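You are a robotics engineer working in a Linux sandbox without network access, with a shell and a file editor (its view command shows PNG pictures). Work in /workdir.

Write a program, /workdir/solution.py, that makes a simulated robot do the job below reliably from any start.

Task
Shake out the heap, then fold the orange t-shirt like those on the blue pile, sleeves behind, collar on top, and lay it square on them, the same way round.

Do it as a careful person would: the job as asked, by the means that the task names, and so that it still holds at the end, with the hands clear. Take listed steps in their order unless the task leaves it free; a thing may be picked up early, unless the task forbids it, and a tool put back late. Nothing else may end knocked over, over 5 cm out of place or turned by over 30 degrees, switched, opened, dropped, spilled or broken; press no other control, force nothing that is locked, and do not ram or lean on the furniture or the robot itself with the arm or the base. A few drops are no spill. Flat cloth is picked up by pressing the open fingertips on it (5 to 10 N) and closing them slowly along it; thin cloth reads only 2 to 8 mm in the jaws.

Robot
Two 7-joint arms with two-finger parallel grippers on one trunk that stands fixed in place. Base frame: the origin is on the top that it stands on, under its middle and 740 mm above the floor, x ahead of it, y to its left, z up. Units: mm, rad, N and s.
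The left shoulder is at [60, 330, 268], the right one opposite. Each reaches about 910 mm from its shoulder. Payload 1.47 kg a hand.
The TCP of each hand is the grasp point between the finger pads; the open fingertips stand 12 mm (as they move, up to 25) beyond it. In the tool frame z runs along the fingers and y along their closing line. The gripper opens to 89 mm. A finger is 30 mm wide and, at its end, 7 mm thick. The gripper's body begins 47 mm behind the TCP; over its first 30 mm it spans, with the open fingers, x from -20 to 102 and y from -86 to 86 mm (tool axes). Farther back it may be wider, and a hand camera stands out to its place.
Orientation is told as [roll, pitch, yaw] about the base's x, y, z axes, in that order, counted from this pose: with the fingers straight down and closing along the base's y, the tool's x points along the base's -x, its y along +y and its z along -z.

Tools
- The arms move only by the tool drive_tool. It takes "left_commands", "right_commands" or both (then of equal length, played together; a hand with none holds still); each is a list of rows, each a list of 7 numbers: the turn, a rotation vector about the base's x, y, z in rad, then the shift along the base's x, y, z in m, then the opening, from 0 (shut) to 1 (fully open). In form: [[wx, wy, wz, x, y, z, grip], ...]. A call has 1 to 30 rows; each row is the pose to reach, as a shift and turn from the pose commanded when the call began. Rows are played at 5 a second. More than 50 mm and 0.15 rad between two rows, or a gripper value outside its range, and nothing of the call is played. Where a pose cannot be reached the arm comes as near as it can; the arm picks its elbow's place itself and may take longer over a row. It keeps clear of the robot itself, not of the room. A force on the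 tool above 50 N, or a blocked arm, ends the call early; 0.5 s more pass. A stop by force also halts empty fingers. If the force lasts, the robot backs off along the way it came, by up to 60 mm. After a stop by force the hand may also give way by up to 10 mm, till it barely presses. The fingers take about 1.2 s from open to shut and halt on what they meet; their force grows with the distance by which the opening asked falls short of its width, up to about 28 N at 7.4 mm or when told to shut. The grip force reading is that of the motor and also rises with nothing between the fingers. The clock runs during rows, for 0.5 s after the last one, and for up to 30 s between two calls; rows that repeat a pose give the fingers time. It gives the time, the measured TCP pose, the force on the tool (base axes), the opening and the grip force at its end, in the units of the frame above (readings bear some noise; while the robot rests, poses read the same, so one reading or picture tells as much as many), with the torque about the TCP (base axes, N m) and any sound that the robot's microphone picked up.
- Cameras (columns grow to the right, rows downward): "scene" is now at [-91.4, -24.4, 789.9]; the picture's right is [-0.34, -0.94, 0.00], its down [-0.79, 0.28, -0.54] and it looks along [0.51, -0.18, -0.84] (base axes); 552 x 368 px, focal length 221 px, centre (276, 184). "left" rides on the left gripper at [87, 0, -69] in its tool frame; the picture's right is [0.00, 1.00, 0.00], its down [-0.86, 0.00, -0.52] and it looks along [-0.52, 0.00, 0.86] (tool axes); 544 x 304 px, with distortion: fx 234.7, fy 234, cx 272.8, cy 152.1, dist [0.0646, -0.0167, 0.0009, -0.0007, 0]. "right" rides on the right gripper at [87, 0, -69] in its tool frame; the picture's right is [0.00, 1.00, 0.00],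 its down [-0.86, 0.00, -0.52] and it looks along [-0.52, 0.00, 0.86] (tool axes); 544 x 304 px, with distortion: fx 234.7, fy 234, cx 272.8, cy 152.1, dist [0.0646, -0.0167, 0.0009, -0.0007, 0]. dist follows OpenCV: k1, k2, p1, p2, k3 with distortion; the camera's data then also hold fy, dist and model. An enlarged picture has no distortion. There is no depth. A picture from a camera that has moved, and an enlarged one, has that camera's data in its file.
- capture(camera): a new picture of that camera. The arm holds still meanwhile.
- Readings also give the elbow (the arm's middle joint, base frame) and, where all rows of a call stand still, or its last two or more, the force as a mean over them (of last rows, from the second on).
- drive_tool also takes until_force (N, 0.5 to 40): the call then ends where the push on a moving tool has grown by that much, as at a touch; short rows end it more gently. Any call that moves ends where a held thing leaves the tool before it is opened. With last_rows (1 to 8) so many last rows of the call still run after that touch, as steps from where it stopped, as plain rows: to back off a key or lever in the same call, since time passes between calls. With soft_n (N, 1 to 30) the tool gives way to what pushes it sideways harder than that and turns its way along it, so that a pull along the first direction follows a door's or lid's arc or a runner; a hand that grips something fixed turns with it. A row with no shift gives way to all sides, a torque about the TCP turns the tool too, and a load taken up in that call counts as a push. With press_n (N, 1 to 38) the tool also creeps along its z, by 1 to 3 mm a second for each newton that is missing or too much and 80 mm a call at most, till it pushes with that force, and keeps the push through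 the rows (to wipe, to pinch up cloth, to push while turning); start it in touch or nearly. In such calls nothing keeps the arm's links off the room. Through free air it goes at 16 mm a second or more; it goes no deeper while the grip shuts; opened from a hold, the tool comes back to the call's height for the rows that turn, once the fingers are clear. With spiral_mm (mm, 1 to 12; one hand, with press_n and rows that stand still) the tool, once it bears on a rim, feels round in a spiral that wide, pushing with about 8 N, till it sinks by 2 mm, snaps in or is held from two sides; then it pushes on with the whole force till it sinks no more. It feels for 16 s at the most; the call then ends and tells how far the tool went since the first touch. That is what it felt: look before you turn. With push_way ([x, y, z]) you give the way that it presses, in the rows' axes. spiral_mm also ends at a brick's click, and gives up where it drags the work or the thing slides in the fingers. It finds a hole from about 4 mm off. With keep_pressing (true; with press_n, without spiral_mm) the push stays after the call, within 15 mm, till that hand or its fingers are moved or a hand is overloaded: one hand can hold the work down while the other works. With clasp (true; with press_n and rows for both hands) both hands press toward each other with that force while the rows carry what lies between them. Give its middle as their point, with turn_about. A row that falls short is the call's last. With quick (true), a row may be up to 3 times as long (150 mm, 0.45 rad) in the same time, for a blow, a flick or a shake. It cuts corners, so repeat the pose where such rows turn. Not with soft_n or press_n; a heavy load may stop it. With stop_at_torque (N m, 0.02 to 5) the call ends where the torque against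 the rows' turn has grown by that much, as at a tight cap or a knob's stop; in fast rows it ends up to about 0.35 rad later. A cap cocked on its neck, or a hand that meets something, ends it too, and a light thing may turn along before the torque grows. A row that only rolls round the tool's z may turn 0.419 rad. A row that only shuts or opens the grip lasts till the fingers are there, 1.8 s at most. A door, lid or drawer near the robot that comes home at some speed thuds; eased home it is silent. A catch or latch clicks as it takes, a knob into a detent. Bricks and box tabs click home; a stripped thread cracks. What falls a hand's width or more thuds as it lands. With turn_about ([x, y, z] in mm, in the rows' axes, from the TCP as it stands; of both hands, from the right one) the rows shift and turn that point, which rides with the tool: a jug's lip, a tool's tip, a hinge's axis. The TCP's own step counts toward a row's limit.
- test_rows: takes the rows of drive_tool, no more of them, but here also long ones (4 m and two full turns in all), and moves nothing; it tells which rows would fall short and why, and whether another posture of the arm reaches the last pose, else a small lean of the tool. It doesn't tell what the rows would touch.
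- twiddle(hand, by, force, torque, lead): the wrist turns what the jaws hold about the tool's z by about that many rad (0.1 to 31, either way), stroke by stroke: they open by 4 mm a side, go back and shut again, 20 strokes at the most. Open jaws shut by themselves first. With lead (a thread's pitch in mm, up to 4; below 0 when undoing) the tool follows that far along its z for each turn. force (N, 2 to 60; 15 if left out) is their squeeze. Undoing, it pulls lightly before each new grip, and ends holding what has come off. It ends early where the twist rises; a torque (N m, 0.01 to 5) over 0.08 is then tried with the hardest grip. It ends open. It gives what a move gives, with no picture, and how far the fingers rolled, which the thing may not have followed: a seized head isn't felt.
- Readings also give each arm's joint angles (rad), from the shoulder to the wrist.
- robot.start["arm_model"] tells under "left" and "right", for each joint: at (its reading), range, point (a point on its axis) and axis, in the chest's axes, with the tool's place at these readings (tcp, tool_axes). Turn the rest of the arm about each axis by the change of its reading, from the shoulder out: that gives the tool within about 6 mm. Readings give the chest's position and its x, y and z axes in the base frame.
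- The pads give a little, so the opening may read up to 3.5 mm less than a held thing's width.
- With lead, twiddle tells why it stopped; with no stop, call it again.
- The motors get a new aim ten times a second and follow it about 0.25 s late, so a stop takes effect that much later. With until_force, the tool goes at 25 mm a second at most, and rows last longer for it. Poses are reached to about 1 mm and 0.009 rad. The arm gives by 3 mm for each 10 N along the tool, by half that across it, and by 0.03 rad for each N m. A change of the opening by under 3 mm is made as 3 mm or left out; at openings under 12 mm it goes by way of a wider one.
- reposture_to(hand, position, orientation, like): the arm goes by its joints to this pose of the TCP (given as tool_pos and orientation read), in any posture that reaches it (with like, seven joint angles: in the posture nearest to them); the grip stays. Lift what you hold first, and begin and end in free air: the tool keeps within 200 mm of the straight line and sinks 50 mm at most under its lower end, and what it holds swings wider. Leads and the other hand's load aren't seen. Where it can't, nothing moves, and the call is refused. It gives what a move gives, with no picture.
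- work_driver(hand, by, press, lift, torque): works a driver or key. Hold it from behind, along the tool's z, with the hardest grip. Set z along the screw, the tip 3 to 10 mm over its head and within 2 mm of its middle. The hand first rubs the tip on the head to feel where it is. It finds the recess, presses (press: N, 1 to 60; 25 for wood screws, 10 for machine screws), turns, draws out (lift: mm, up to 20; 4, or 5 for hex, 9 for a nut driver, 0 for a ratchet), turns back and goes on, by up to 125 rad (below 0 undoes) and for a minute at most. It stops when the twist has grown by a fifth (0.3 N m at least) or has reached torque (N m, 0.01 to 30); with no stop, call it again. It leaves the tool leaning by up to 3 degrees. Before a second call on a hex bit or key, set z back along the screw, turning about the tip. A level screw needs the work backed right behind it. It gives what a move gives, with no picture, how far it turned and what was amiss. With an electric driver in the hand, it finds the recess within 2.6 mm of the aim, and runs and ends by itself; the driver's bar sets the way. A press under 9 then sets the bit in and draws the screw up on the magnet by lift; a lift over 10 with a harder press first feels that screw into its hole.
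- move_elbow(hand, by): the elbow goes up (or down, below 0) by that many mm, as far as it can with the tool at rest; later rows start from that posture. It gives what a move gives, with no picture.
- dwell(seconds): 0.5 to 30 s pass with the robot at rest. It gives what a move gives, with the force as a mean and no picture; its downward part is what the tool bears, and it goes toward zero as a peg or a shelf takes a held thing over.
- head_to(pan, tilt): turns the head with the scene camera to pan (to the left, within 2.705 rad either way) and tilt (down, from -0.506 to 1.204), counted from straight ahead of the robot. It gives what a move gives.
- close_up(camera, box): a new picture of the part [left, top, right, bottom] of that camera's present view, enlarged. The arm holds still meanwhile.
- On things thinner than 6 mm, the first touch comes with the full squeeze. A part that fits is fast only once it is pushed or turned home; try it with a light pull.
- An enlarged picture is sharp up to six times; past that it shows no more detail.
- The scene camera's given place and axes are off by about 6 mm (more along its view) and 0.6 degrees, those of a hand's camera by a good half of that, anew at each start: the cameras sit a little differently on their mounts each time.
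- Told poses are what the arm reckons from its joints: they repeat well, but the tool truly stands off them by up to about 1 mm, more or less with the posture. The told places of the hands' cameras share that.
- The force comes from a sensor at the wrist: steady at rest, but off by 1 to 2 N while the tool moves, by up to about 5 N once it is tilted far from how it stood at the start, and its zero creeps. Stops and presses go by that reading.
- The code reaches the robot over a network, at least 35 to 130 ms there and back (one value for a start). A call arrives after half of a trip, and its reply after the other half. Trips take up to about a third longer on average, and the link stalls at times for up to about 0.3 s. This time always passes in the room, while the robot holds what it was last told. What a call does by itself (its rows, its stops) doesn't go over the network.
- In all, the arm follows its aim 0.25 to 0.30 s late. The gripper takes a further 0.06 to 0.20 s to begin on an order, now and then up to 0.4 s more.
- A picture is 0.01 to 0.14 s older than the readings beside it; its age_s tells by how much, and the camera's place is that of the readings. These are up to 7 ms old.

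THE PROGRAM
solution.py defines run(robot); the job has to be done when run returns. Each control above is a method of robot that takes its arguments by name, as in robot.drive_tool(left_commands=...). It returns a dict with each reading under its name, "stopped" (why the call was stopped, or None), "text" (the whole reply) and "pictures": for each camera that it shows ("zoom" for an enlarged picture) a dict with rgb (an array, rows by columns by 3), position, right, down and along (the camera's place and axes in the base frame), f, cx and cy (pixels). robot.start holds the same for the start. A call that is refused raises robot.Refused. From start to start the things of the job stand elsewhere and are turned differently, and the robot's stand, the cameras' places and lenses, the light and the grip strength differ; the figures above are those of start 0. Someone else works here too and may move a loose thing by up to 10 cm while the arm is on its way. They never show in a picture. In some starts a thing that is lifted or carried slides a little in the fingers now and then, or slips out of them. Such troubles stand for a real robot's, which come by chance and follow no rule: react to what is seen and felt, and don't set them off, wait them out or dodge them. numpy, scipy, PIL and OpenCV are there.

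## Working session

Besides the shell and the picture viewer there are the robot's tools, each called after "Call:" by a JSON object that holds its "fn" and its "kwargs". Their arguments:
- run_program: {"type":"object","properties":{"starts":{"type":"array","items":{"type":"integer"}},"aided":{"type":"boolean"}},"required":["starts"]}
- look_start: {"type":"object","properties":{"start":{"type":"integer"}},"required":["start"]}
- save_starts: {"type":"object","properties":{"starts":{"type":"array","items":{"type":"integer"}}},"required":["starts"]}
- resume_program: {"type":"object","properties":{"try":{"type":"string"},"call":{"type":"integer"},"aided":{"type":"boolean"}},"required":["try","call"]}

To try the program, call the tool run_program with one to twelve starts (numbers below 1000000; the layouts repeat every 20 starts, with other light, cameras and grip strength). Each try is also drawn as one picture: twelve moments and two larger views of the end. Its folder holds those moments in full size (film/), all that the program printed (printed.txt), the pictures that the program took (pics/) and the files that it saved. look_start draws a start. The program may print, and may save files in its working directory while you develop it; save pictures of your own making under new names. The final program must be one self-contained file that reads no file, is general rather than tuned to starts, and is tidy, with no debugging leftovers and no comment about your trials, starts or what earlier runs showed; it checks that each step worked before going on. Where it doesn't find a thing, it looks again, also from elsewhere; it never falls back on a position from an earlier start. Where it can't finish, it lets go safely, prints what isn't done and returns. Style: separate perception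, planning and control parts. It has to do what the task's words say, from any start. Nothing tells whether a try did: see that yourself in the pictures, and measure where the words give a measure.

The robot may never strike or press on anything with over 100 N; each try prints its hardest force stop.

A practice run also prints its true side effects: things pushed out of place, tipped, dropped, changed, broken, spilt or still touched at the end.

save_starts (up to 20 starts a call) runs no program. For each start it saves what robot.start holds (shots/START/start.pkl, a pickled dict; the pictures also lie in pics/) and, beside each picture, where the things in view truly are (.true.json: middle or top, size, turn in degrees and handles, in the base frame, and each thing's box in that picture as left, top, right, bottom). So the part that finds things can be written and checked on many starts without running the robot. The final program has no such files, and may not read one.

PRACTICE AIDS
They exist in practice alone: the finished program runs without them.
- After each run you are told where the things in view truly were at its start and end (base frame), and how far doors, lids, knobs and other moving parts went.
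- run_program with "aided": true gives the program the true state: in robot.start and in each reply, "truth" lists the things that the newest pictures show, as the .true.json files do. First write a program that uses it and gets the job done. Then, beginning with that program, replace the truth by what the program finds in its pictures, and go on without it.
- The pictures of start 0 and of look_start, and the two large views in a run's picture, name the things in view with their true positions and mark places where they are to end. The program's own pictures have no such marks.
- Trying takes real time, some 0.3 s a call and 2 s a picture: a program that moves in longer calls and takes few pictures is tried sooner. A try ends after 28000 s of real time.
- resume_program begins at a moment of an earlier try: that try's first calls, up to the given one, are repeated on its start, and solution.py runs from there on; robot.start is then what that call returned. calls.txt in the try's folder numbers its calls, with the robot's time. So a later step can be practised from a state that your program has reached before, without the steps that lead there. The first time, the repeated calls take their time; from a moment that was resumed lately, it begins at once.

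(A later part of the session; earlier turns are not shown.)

View /workdir/s1.png

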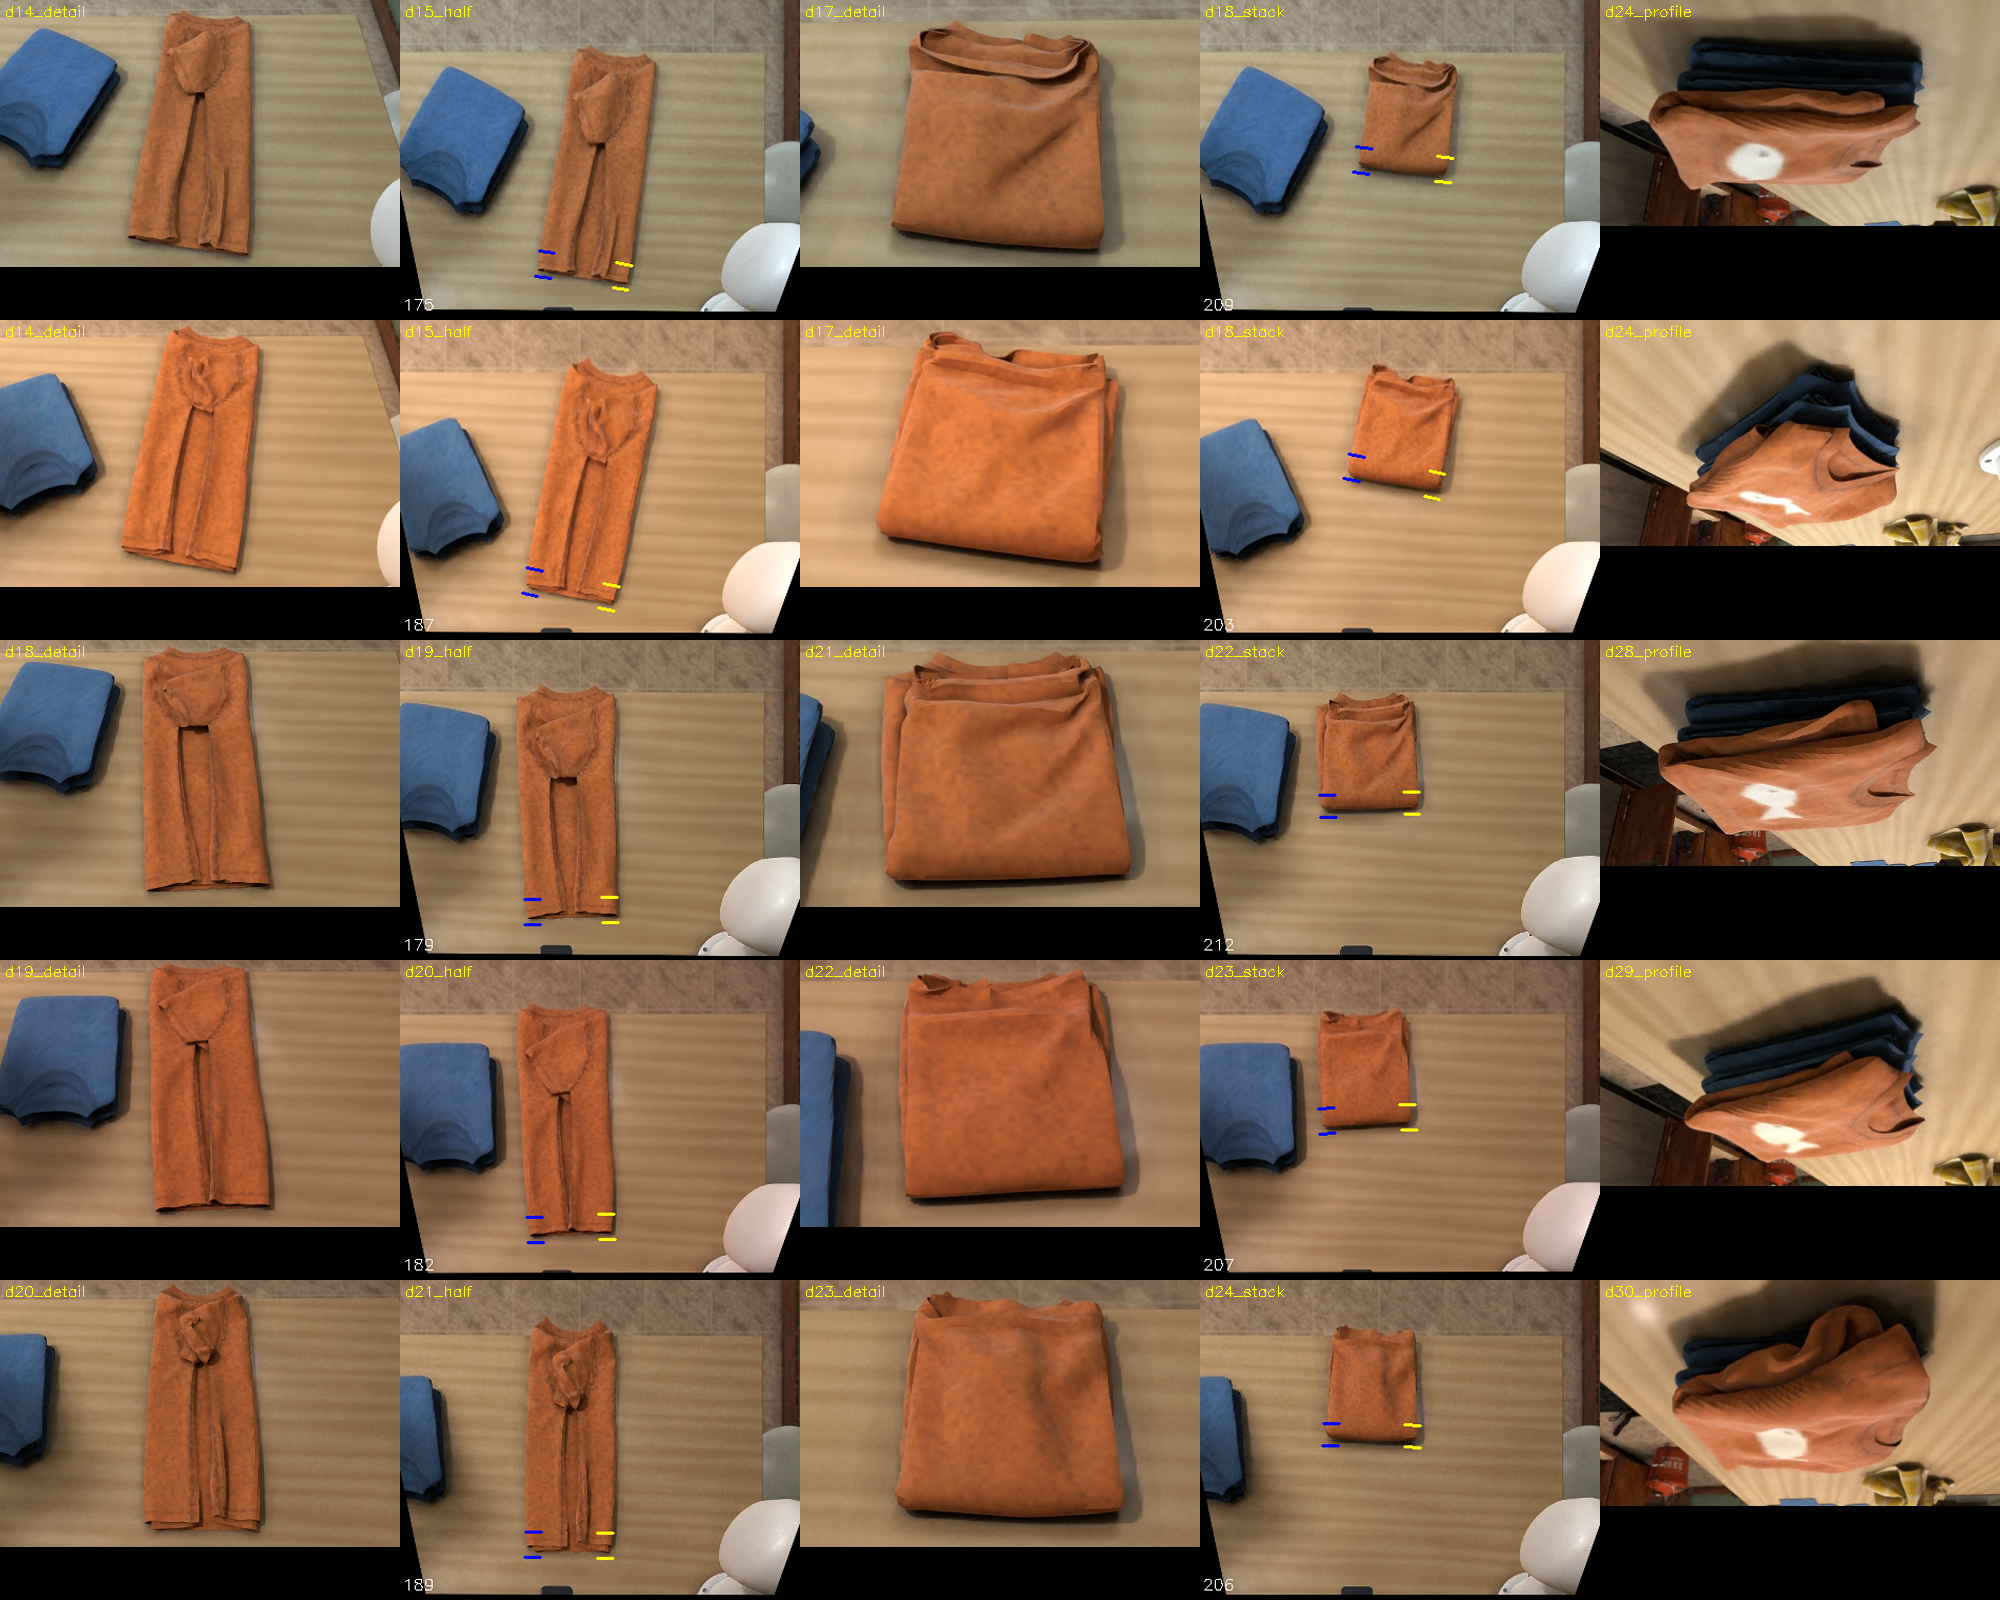

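View /workdir/s2.png

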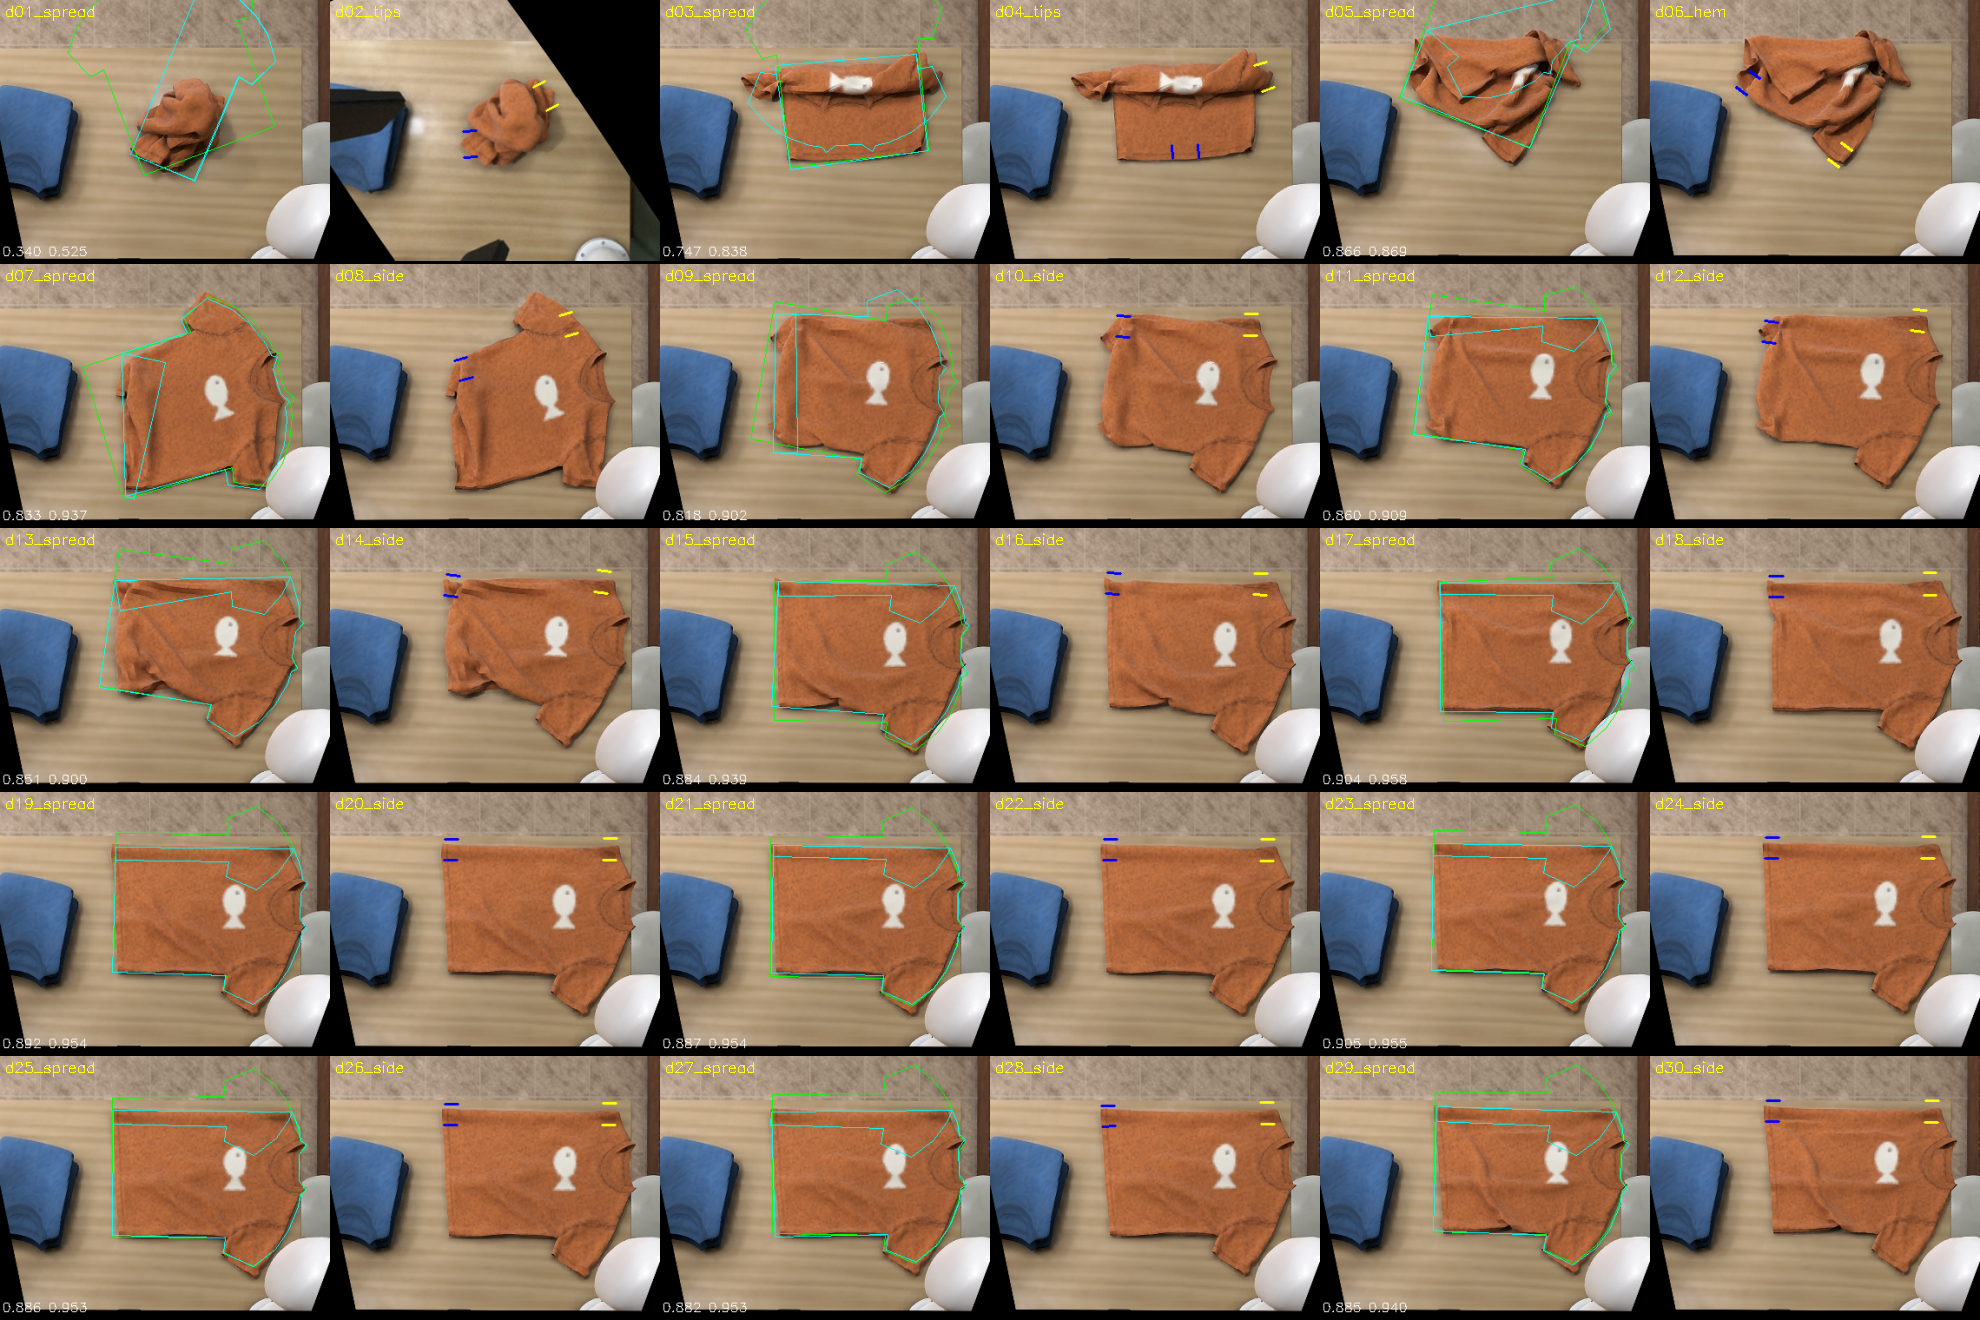

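```bash
cd /workdir && cat src/head.py src/plan.py
```

```text
from contextlib import suppress

import cv2
import numpy as np
from scipy.optimize import least_squares
from scipy.spatial.transform import Rotation

PI = np.pi
HANDS = ("left", "right")
SIDE = {"left": 1, "right": -1}
SHOULDER = {"left": np.array([60.0, 330.0, 268.0]), "right": np.array([60.0, -330.0, 268.0])}


class Trouble(Exception):
    """A step did not work out."""


def unit(v):
    v = np.asarray(v, float)
    return v / max(1e-9, np.linalg.norm(v))


def perp(v):
    """The vector turned a quarter to the left."""
    return np.array([-v[1], v[0]], float)


def angle_of(v):
    return float(np.arctan2(v[1], v[0]))


def heading(a):
    return np.array([np.cos(a), np.sin(a)])


def wrap(a):
    return (a + PI) % (2 * PI) - PI


def dist(a, b):
    return float(np.linalg.norm(np.asarray(a, float) - b))

# ---------------------------------------------------------------------------------------------
# Planning: where to pinch, and where to take what is pinched.
# ---------------------------------------------------------------------------------------------

class Grip:
    """A pinch at a place, with the jaws closing along a way from an opening."""

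    def __init__(self, place, closing, opening):
        self.place, self.closing, self.opening = np.asarray(place, float), closing, opening

    def drag(self):
        """How far from the place the cloth lies that the closing fingers bring there."""
        return self.opening / 2 + 2


def reaches(grips):
    return np.array([dist(grip.place, SHOULDER[hand][:2]) for grip, hand in zip(grips, HANDS)])


def arm_gap(grips):
    """How near the arms come, seen from above, when the left hand takes the first grip and the right the second."""
    left, right = (np.linspace(SHOULDER[hand][:2], grip.place, 60) for grip, hand in zip(grips, HANDS))
    return np.linalg.norm(left[:, None] - right, axis=2).min()


def within_reach(grips):
    uncrossed = unit(grips[0].place - grips[1].place)[1] > -0.25
    return uncrossed and arm_gap(grips) > 100 and reaches(grips).max() < 770


def left_first(grips):
    return max(grips, grips[::-1], key=arm_gap)


def tip_grips(cloth, room, attempt):
    """The two ends of a heap that lie farthest apart in some room; later attempts take a third corner in."""
    patches = outlines(cloth.mask & room)
    if not patches:
        raise Trouble("the shirt lies out of reach")
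    rim = np.vstack(patches)
    gaps = np.linalg.norm(rim[:, None] - rim, axis=2)
    tips = [rim[i] for i in np.unravel_index(np.argmax(gaps), gaps.shape)]
    third = rim[np.argmax(np.abs((rim - tips[0]) @ perp(tips[1] - tips[0])))]
    choices = []
    for pair in (tips, [third, tips[0]], [third, tips[1]]):
        ways = [unit(p - GRID[cloth.mask & room & (np.linalg.norm(GRID - p, axis=2) < 45)].mean(0)) for p in pair]
        inset = np.clip((dist(*pair) - 150) / 2, 0, 20)
        grips = left_first([Grip(p - inset * way, perp(way), 55) for p, way in zip(pair, ways)])
        if within_reach(grips) and dist(*pair) > (210 if choices else 140):
            choices.append(grips)
    if not choices:
        raise Trouble("there is no room for two hands on the shirt")
    return choices[attempt % len(choices)]


def hem_corner(cloth, frame, sign):
    return cloth.extreme(frame.place((0, sign * HALF_BODY)), sign * frame.left - frame.along, 80)


def hem_grips(cloth, frame):
    corners = [hem_corner(cloth, frame, sign) for sign in (1, -1)]
    left = unit(corners[0] - corners[1])
    along = -perp(left)
    return [Grip(c - 18 * sign * left + 12 * along, along, 42) for c, sign in zip(corners, (1, -1))]


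def shoulder_grip(cloth, frame, sign):
    along, across = frame.local(cloth.outline).T
    widest = np.max(sign * across[along > along.max() - 190])
    return Grip(cloth.end(frame, sign * min(P["shoulder"], widest - 22)) - 10 * frame.along, frame.along, 44)


def side_grips(cloth, frame):
    """Hem and shoulder of the side that the arms reach with more ease."""
    pairs = []
    for sign in (1, -1):
        top = cloth.end(frame, sign * 160) - 18 * frame.along - 8 * sign * frame.left
        hem = hem_corner(cloth, frame, sign) + 18 * frame.along - 12 * sign * frame.left
        pairs.append([Grip(hem, frame.left, 42), Grip(top, frame.left, 44)])
    return min(pairs, key=lambda pair: np.abs(reaches(pair) - 470).max())


def next_hold(cloth, shape, last):
    """The name and the grips of the hold that brings the shirt nearer to lying flat, face down.

    A shirt that lies face up is first laid crosswise, and then taken up from its other side.
    """
    holds = [("shoulders", [shoulder_grip(cloth, shape.frame, sign) for sign in (1, -1)])]
    if last != "hem" and not shape.is_folded([(42, 140), (42, -140)]).any():
        holds.insert(int(last == "side"), ("hem", hem_grips(cloth, shape.frame)))
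    if last == "tips" or shape.is_folded([(330, 0)]).any():
        choices = [(name, left_first(grips)) for name, grips in holds]
    else:
        choices = [(name, grips[::-1] if cloth.shows_print() else grips) for name, grips in holds]
    choices += [("side", side_grips(cloth, shape.frame)), (holds[0][0], left_first(holds[0][1]))]
    return next((c for c in choices if within_reach(c[1])), choices[-1])


def free_lane(pile, outline, hem_x, margin, angles=(0.0,)):
    """The frame nearest to the robot's middle in which an outline lies clear of the pile."""
    taken = painted(pile.corners(margin))
    frames = [Frame((hem_x, y), angle) for y in np.arange(-10.0, -221.0, -10.0) for angle in angles]
    return next((frame for frame in frames if not (painted(frame.place(outline)) & taken).any()), frames[-1])


def lay_path(hold, lane, far_edge):
    """Where the middle between the hands goes to lay the hanging shirt out: x, y and z."""
    if hold == "tips":
        lane = max(lane, -150)
        return [(210, lane, 430), (240, lane, 370), (far_edge - 80, lane, 105)]
    if hold == "hem":
        return [(far_edge + 25, lane, 470), (far_edge - 75, lane, 390), (205, lane, 65)]
    if hold == "side":
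        lane, end = np.clip(lane, -190, -120), far_edge - 52
        return [(end - 370, lane, 425), (end - 325, lane, 385), (end - 40, lane, 70), (end, lane, 32)]
    end = far_edge + P["edge"]
    return [(end - 385, lane, 435), (end - 345, lane, 395), (end - 60, lane, 100), (end, lane, 85), (end, lane, 32)]


def clearance_slide(pile, grip):
    """How far to the right the shirt has to go for the fingers at a grip to clear the pile."""
    return next((by for by in range(0, 100, 10) if not pile.covers(grip.place - (0, by), 42)), 100)


def lies_flat(cloth, flat, lane):
    """Whether the shirt lies flat and face down in its lane, with its collar ahead."""
    log("  READY", round(flat.score, 3), round(flat.frame.origin[0]), round(flat.frame.origin[1] - lane), round(flat.frame.angle, 2))  #DBG
    return (flat.score > 0.925 and not cloth.shows_print() and abs(wrap(flat.frame.angle)) < 0.2
            and flat.frame.origin[0] > 125 and -100 < flat.frame.origin[1] - lane < 60)


def collar_is_out(cloth, frame, far_edge):
    """Whether the shirt has its full length, or hangs over the table's edge."""
    ends = np.array([cloth.end(frame, across) for across in (-85, 0, 85)])
    log("  COLLAR", frame.local(ends)[:, 0].round(), ends[:, 0].round(), far_edge)  #DBG
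    return ((frame.local(ends)[:, 0] > 408) | (ends[:, 0] > far_edge - 3)).all()


def side_fold(cloth, frame, sign, half_width):
    """The grips for folding one side in, the way that it goes, and each hand's distance from the fold."""
    seam = cloth.side(frame, sign, 30, 220)
    out = sign * seam.left
    sleeve = cloth.extreme(frame.place((330, sign * 220)), out + P["bias"] * seam.along, 90)
    grips = [Grip(sleeve - 7 * out - 8 * seam.along, out, 40),
             Grip(hem_corner(cloth, frame, sign) - 3 * out + 18 * seam.along, out, 40)][::sign]
    radii = [HALF_BODY + (g.place - seam.origin) @ out - g.drag() - half_width + more
             for g, more in zip(grips, (P["narrow"], P["taper"])[::sign])]
    return grips, -out, radii


def near_grips(cloth, box, inset, opening, least_span):
    """Grips at both near corners of a partly folded shirt, and how much of it lies beyond them."""
    end = box.length / 2
    slants = [wrap(cloth.side(box.frame, sign, 30 - end, end - 40).angle - box.frame.angle) for sign in (1, -1)]
    frame = Frame(box.frame.origin, box.frame.angle + np.mean(slants))
    sides = [frame.local(cloth.side(frame, sign, 30 - end, 110 - end).place((25 - end, 0)))[1] for sign in (1, -1)]
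    half = max(sides[0] - sides[1] - 26, least_span) / 2
    across = np.mean(sides) + np.array([half, -half])
    station = max(frame.local(cloth.end(frame, b, -1))[0] for b in across) + inset
    return [Grip(frame.place((station, b)), frame.along, opening) for b in across], end - station


def stack_path(pile, length):
    """Where the middle between the hands goes to lay the shirt, which hangs from its fold, on the pile."""
    steps = [(-0.92, 1.12), (-0.88, 0.80), (-0.70, 0.73), (-0.48, 0.60), (-0.28, 0.42), (-0.11, 0.22)]
    if P["path"] == "slack": steps = [(-0.92, 1.12), (-0.86, 0.88), (-0.45, 0.42), (-0.11, 0.16)]  #DBG
    steps = np.vstack([np.array(steps) * length, (0.0, P["low"])]) + (length / 2 + P["past"], pile.top + TIP)
    return [(*pile.frame.place((along, 0)), z) for along, z in steps]


def arc(radius, short=0.0):
    """Shifts onward and up that turn a flap over its fold, ending an angle short of flat."""
    turns = np.linspace(0, PI - short, 9)[1:]
    share = turns / turns[-1]
    return list(zip(radius * (1 - np.cos(turns)), radius * np.sin(turns) * (0.75 + 0.25 * share ** 4) + 8 * share))


def yaws_for(grips, goal=None):
    """Each hand's yaw: its wrist has room to take the grips across a frame, and the cameras don't meet."""
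    span = grips[0].place - grips[1].place
    options = []
    for hand, grip, sign in zip(HANDS, grips, (1, -1)):
        middle = later = middle_yaw(hand, grip.place)
        if goal is not None:
            later = middle_yaw(hand, goal.place((0, sign * np.linalg.norm(span) / 2)))
            later -= wrap(angle_of(goal.left) - angle_of(span))
        yaws = [middle + wrap(angle_of(s * grip.closing) - PI / 2 - middle) for s in (1, -1)]
        options.append([(yaw, max(abs(yaw - middle), abs(yaw - later) - 0.2),
                         max(0.0, sign * heading(yaw) @ unit(span))) for yaw in yaws])

    def cost(pair):
        room = np.linalg.norm(span) - 95 - 90 * (pair[0][2] + pair[1][2])
        return sum(roll ** 2 + 100 * max(0.0, roll - YAW_PLAY) for _, roll, _ in pair) + 0.5 * max(0.0, -room)

    return [option[0] for option in min(((a, b) for a in options[0] for b in options[1]), key=cost)]
```

```bash
cd /workdir && cat src/skills.py
```

```text
class Eyes:
    """Takes the pictures, and learns the head camera's error from what the hands' cameras see."""

    AREA = [(x, y, 0) for x in (120, 625) for y in (-440, 250)]
    WIDE = [(x, y, 0) for x in (80, 625) for y in (-440, 560)]

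    def __init__(self, arms):
        self.arms = arms
        self.error, self.pixels, self.places = np.zeros(6), [], []
        self.scene = self.bare = self.edges = self.pile_patch = self.seen_by_head = None

    def survey(self, pan, tilt):
        """Aims the head, and finds the table's edges."""
        self.arms.park()
        self.arms.call("head_to", pan=pan, tilt=tilt)
        self.error, self.pixels, self.places = np.zeros(6), [], []
        self.scene = self.picture("scene")
        self.bare = self.enlarged(self.AREA)
        self.edges = table_edges(Map(self.bare, 0))

    def picture(self, camera):
        return self.arms.call("capture", camera=camera)["pictures"][camera]

    def enlarged(self, places):
        pixels = np.clip(project(self.scene, places), 0, self.scene["rgb"].shape[1::-1])
        box = [int(v) for v in (*pixels.min(0), *pixels.max(0))]
        return corrected(self.arms.call("close_up", camera="scene", box=box)["pictures"]["zoom"], self.error)

    def from_above(self, hand, place, height, aside=0.0, turned=False):
        """A picture from a hand's camera that looks down on a place, from over it or from aside."""
        middle = middle_yaw(hand, place)
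        yaw = middle + PI / 2 * (1 if (self.arms.yaw(hand) > middle) != turned else -1)
        side, tilt = -heading(yaw), 0.37 - np.arctan2(aside, height)
        tcp = place + side * (aside - 87 * np.cos(tilt) + 69 * np.sin(tilt))
        z = height - 87 * np.sin(tilt) - 69 * np.cos(tilt)
        p = np.append(tcp, z) - tip_shift(side * tilt)
        self.arms.travel({hand: dict(p=p, yaw=yaw, lean=side * tilt, w=FULL_OPEN)}, hold=2)
        return self.picture(hand)

    def cloth(self):
        """The shirt as the head sees it, with the arms out of the way; failing that, as a hand sees it."""
        self.arms.park()
        for area in (self.AREA, self.WIDE):
            with suppress(Trouble):
                self.seen_by_head = Cloth(Map(self.enlarged(area), 5), self.edges)
                if self.seen_by_head.whole or area is self.WIDE:
                    return self.seen_by_head
        for y in (-300, -50, 200):
            with suppress(Trouble):
                return self.heap(np.array([330.0, y]), 8)
        raise Trouble("the orange shirt is nowhere in view")

    def heap(self, place, z):
        """The shirt from straight above, where its height hides nothing."""
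        hand = "left" if place[1] > 50 else "right"
        return Cloth(Map(self.from_above(hand, place, 430), z, 190), self.edges)

    def blue_by_head(self):
        return Map(corrected(self.picture("scene"), self.error), 30)

    def pile(self):
        self.arms.park()
        outline = blue_outline(self.blue_by_head(), (400, 0))
        place = middle_of(outline)
        views = ((110.0, False), (0.0, False), (0.0, True))
        pile = measure_pile(*[self.from_above("left", place, 400, *view) for view in views], place)
        self.pile_patch = painted(outline)
        log("  pile", pile.frame.origin.round(), round(np.degrees(pile.frame.angle) + 90), round(pile.width), round(pile.length), round(pile.top))  #DBG
        return pile

    def pile_moved(self):
        """Whether the head sees blue cloth beside the place where the pile was."""
        beside = grown(self.pile_patch, 60) & ~grown(self.pile_patch, 12)
        log("  beside", area_of(self.blue_by_head().blue & beside))  #DBG
        return area_of(self.blue_by_head().blue & beside) > 1200

    def faults(self, pile):
        """What is wrong with the shirt on the pile, seen from above with the hand turned both ways."""
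        views = [Map(self.from_above("left", pile.frame.origin, 420, turned=turned), pile.top + 25, 190)
                 for turned in (False, True)]
        first, second = (Cloth(view, self.edges) for view in views)
        show_pile(self, views[0], pile, "result", 0)  #DBG
        return faults_of(first.outline + (second.middle - first.middle) / 2, first.shows_print(), pile)

    def check(self, cloth, grips, most_wrong):
        """Where the grips truly lie, as seen by the hands that hover over them."""
        places = []
        for hand, grip in zip(HANDS, grips):
            shift, wrong = shift_between(cloth, Map(self.picture(hand), cloth.z, 165), grip.place)
            log("  shift", hand, shift, round(wrong, 3))  #DBG
            if wrong > most_wrong or np.abs(shift).max() > 32:
                raise Trouble("the shirt no longer lies where it was seen")
            places.append(grip.place + shift)
        if cloth is self.seen_by_head:
            self.pixels += [project(corrected(self.scene, self.error), (*g.place, 5)) for g in grips]
            self.places += [(*place, 5) for place in places]
        return places

    def learn(self):
        if self.places:
            before = corrected(self.bare, -self.error)
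            self.error = camera_error(self.scene, np.array(self.pixels), np.array(self.places))
            self.bare = corrected(before, self.error)
            self.edges = table_edges(Map(self.bare, 0))
            log("  edges", self.edges, self.error.round(3))  #DBG


class Hands:
    """What the two hands do with cloth."""

    HOVER = 122.0

    def __init__(self, arms, eyes):
        self.arms, self.eyes = arms, eyes

    def both(self, way, **options):
        self.arms.move({hand: way for hand in HANDS}, **options)

    def holds(self, hand):
        return self.arms.pose[hand][6] < 1 and self.arms.width(hand) > 0.8

    def line(self):
        """The middle between the hands, the angle from the right one to the left one, and their distance."""
        left, right = (self.arms.at(hand) for hand in HANDS)
        return (left + right) / 2, angle_of(left - right), dist(left[:2], right[:2])

    def hover(self, grips, goal=None, level=0.0, detour=0.0):
        """Brings the open hands over their grips; where these are close, the hands keep and lean apart."""
        span = grips[0].place - grips[1].place
        apart = unit(span) * np.clip((220 - np.linalg.norm(span)) / 50, 0, 1.3)
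        goals = {hand: dict(p=(*(grip.place + 15 * sign * apart), level + self.HOVER + detour), yaw=yaw,
                            lean=-0.1 * sign * apart, w=grip.opening)
                 for hand, grip, yaw, sign in zip(HANDS, grips, yaws_for(grips, goal), (1, -1))}
        self.arms.travel(goals, [dict(z=level + self.HOVER)], hold=2)

    def pinch(self, cloth, grips, goal=None, heap=False, abreast=False, level=0.0):
        """Presses both open hands on the cloth, draws it back from the table's edge, and closes them along it."""
        level = max(level, cloth.z - 8)
        self.hover(grips, goal, level, 60 if heap else 0)
        places = self.eyes.check(cloth, grips, 0.3 if heap else 0.15)
        self.eyes.learn()
        if abreast:
            shift = np.mean([place - grip.place for place, grip in zip(places, grips)], axis=0)
            places = [grip.place + shift for grip in grips]
        self.arms.move({hand: [dict(p=(*place, level + z)) for z in (70, TIP + 16, TIP + 6)]
                        for hand, place in zip(HANDS, places)}, step=60)
        back = np.clip(max(place[0] for place in places) + 26 - self.eyes.edges[0], 0, 45)
        self.both([dict(n=3), dict(by=(-back, 0, 0)), dict(w=0, n=4)], step=12, press_n=7)
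        self.check_hold()

    def check_hold(self):
        if not all(self.holds(hand) for hand in HANDS):
            raise Trouble("a hand holds no cloth")

    def carry(self, middles, angle=None, span=None, **options):
        """Takes the middle between the hands along a path; they turn and part on the way to its last point."""
        start, first_angle, first_span = self.line()
        turn = 0.0 if angle is None else wrap(angle - first_angle)
        span = first_span if span is None else span
        middles = np.array(middles, float)
        if abs(turn) > 0.3:
            last = middles[-2] if len(middles) > 1 else start
            count = int(np.ceil(abs(turn) / 0.3))
            shares = np.append(np.zeros(len(middles) - 1), np.arange(1, count + 1) / count)
            middles = np.vstack([middles[:-1], np.linspace(last, middles[-1], count + 1)[1:]])
        else:
            shares = np.append(np.zeros(len(middles) - 1), 1.0)
        ways = {hand: [] for hand in HANDS}
        for middle, share in zip(middles, shares):
            half = heading(first_angle + share * turn) * (first_span + share * (span - first_span)) / 2
            for hand, sign in zip(HANDS, (1, -1)):
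                ways[hand].append(dict(p=(*(middle[:2] + sign * half), middle[2]),
                                       yaw=self.arms.yaw(hand) + share * turn))
        self.arms.move(ways, **options)
        self.check_hold()

    def lead(self, pairs, **options):
        """Takes the left and the right hand through pairs of places."""
        self.arms.move({hand: [dict(p=p) for p in places] for hand, places in zip(HANDS, zip(*pairs))}, **options)
        self.check_hold()

    def shake(self, by, times=2):
        by = np.array(by, float)
        self.both([dict(by=-by), dict(by=by)] * times, step=149, quick=True)
        self.check_hold()

    def stretch(self, most):
        """Parts the hands until the cloth between them is taut, and eases it again."""
        middle = self.line()[0]
        self.carry([middle], span=most, until_force=3)
        self.carry([middle], span=self.line()[2] - 7)

    def release(self, onward, opening=36.0, hands=HANDS, sweep=0.0):
        """Opens so that the finger on the cloth's side stays where it is, brushes onward, and rises."""
        onward = np.append(onward, 0.0)
        way = [dict(w=opening, by=onward * opening / 2, n=3), dict(n=1),
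               dict(by=sweep * (onward + (0, 0, 0.4)), n=1 + int(sweep / 15)), dict(by=(0, 0, 100))]
        self.arms.move({hand: way for hand in hands})

    def turn_over(self, way, radii, short):
        self.arms.move({hand: [dict(p=self.arms.at(hand) + (*(onward * way), up)) for onward, up in arc(radius, short)]
                        for hand, radius in zip(HANDS, radii)})
        self.check_hold()
        self.release(way, sweep=P["sweep"])

    def slide(self, frame, goal, places):
        """Presses the cloth at two places of its frame and draws it along the table into another frame."""
        self.hover([Grip(place, frame.along, 30) for place in frame.place(places)])
        self.both([dict(z=70), dict(z=TIP + 16), dict(z=TIP + 6)], step=60)
        turn = wrap(goal.angle - frame.angle)
        self.arms.move({hand: [dict(n=3), dict(p=place, yaw=self.arms.yaw(hand) + turn)]
                        for hand, place in zip(HANDS, goal.place(places))}, step=20, press_n=4)
        self.both([dict(by=(0, 0, 95))])

    def drop(self):
        """Opens the hands where they are, and parks them."""
        self.arms.sync()
        with suppress(Trouble):
            self.both([dict(w=45, n=3)])
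        with suppress(Trouble):
            self.arms.park()

    def let_go(self, lane):
        """Lays whatever is still held on the free part of the table, and lifts the hands clear."""
        self.arms.sync()
        holding = [hand for hand in HANDS if self.holds(hand)]
        low = [hand for hand in holding if self.arms.at(hand)[2] < 60]
        free = [hand for hand in HANDS if hand not in holding or len(low) == len(holding)]
        if free:
            self.arms.move({hand: [dict(w=45), dict(z=max(self.arms.at(hand)[2], 170))] for hand in free})
            self.arms.park(free)
        if len(free) == 1:
            self.arms.move({holding[0]: [dict(z=450), dict(p=(270, lane, 450)), dict(p=(490, lane, 70))]})
        elif not free:
            self.carry([(*self.line()[0][:2], 450), (270, lane, 450)], PI / 2)
            self.carry([(490, lane, 70)])
        if len(free) < 2:
            self.release((1, 0), 45, holding)
```

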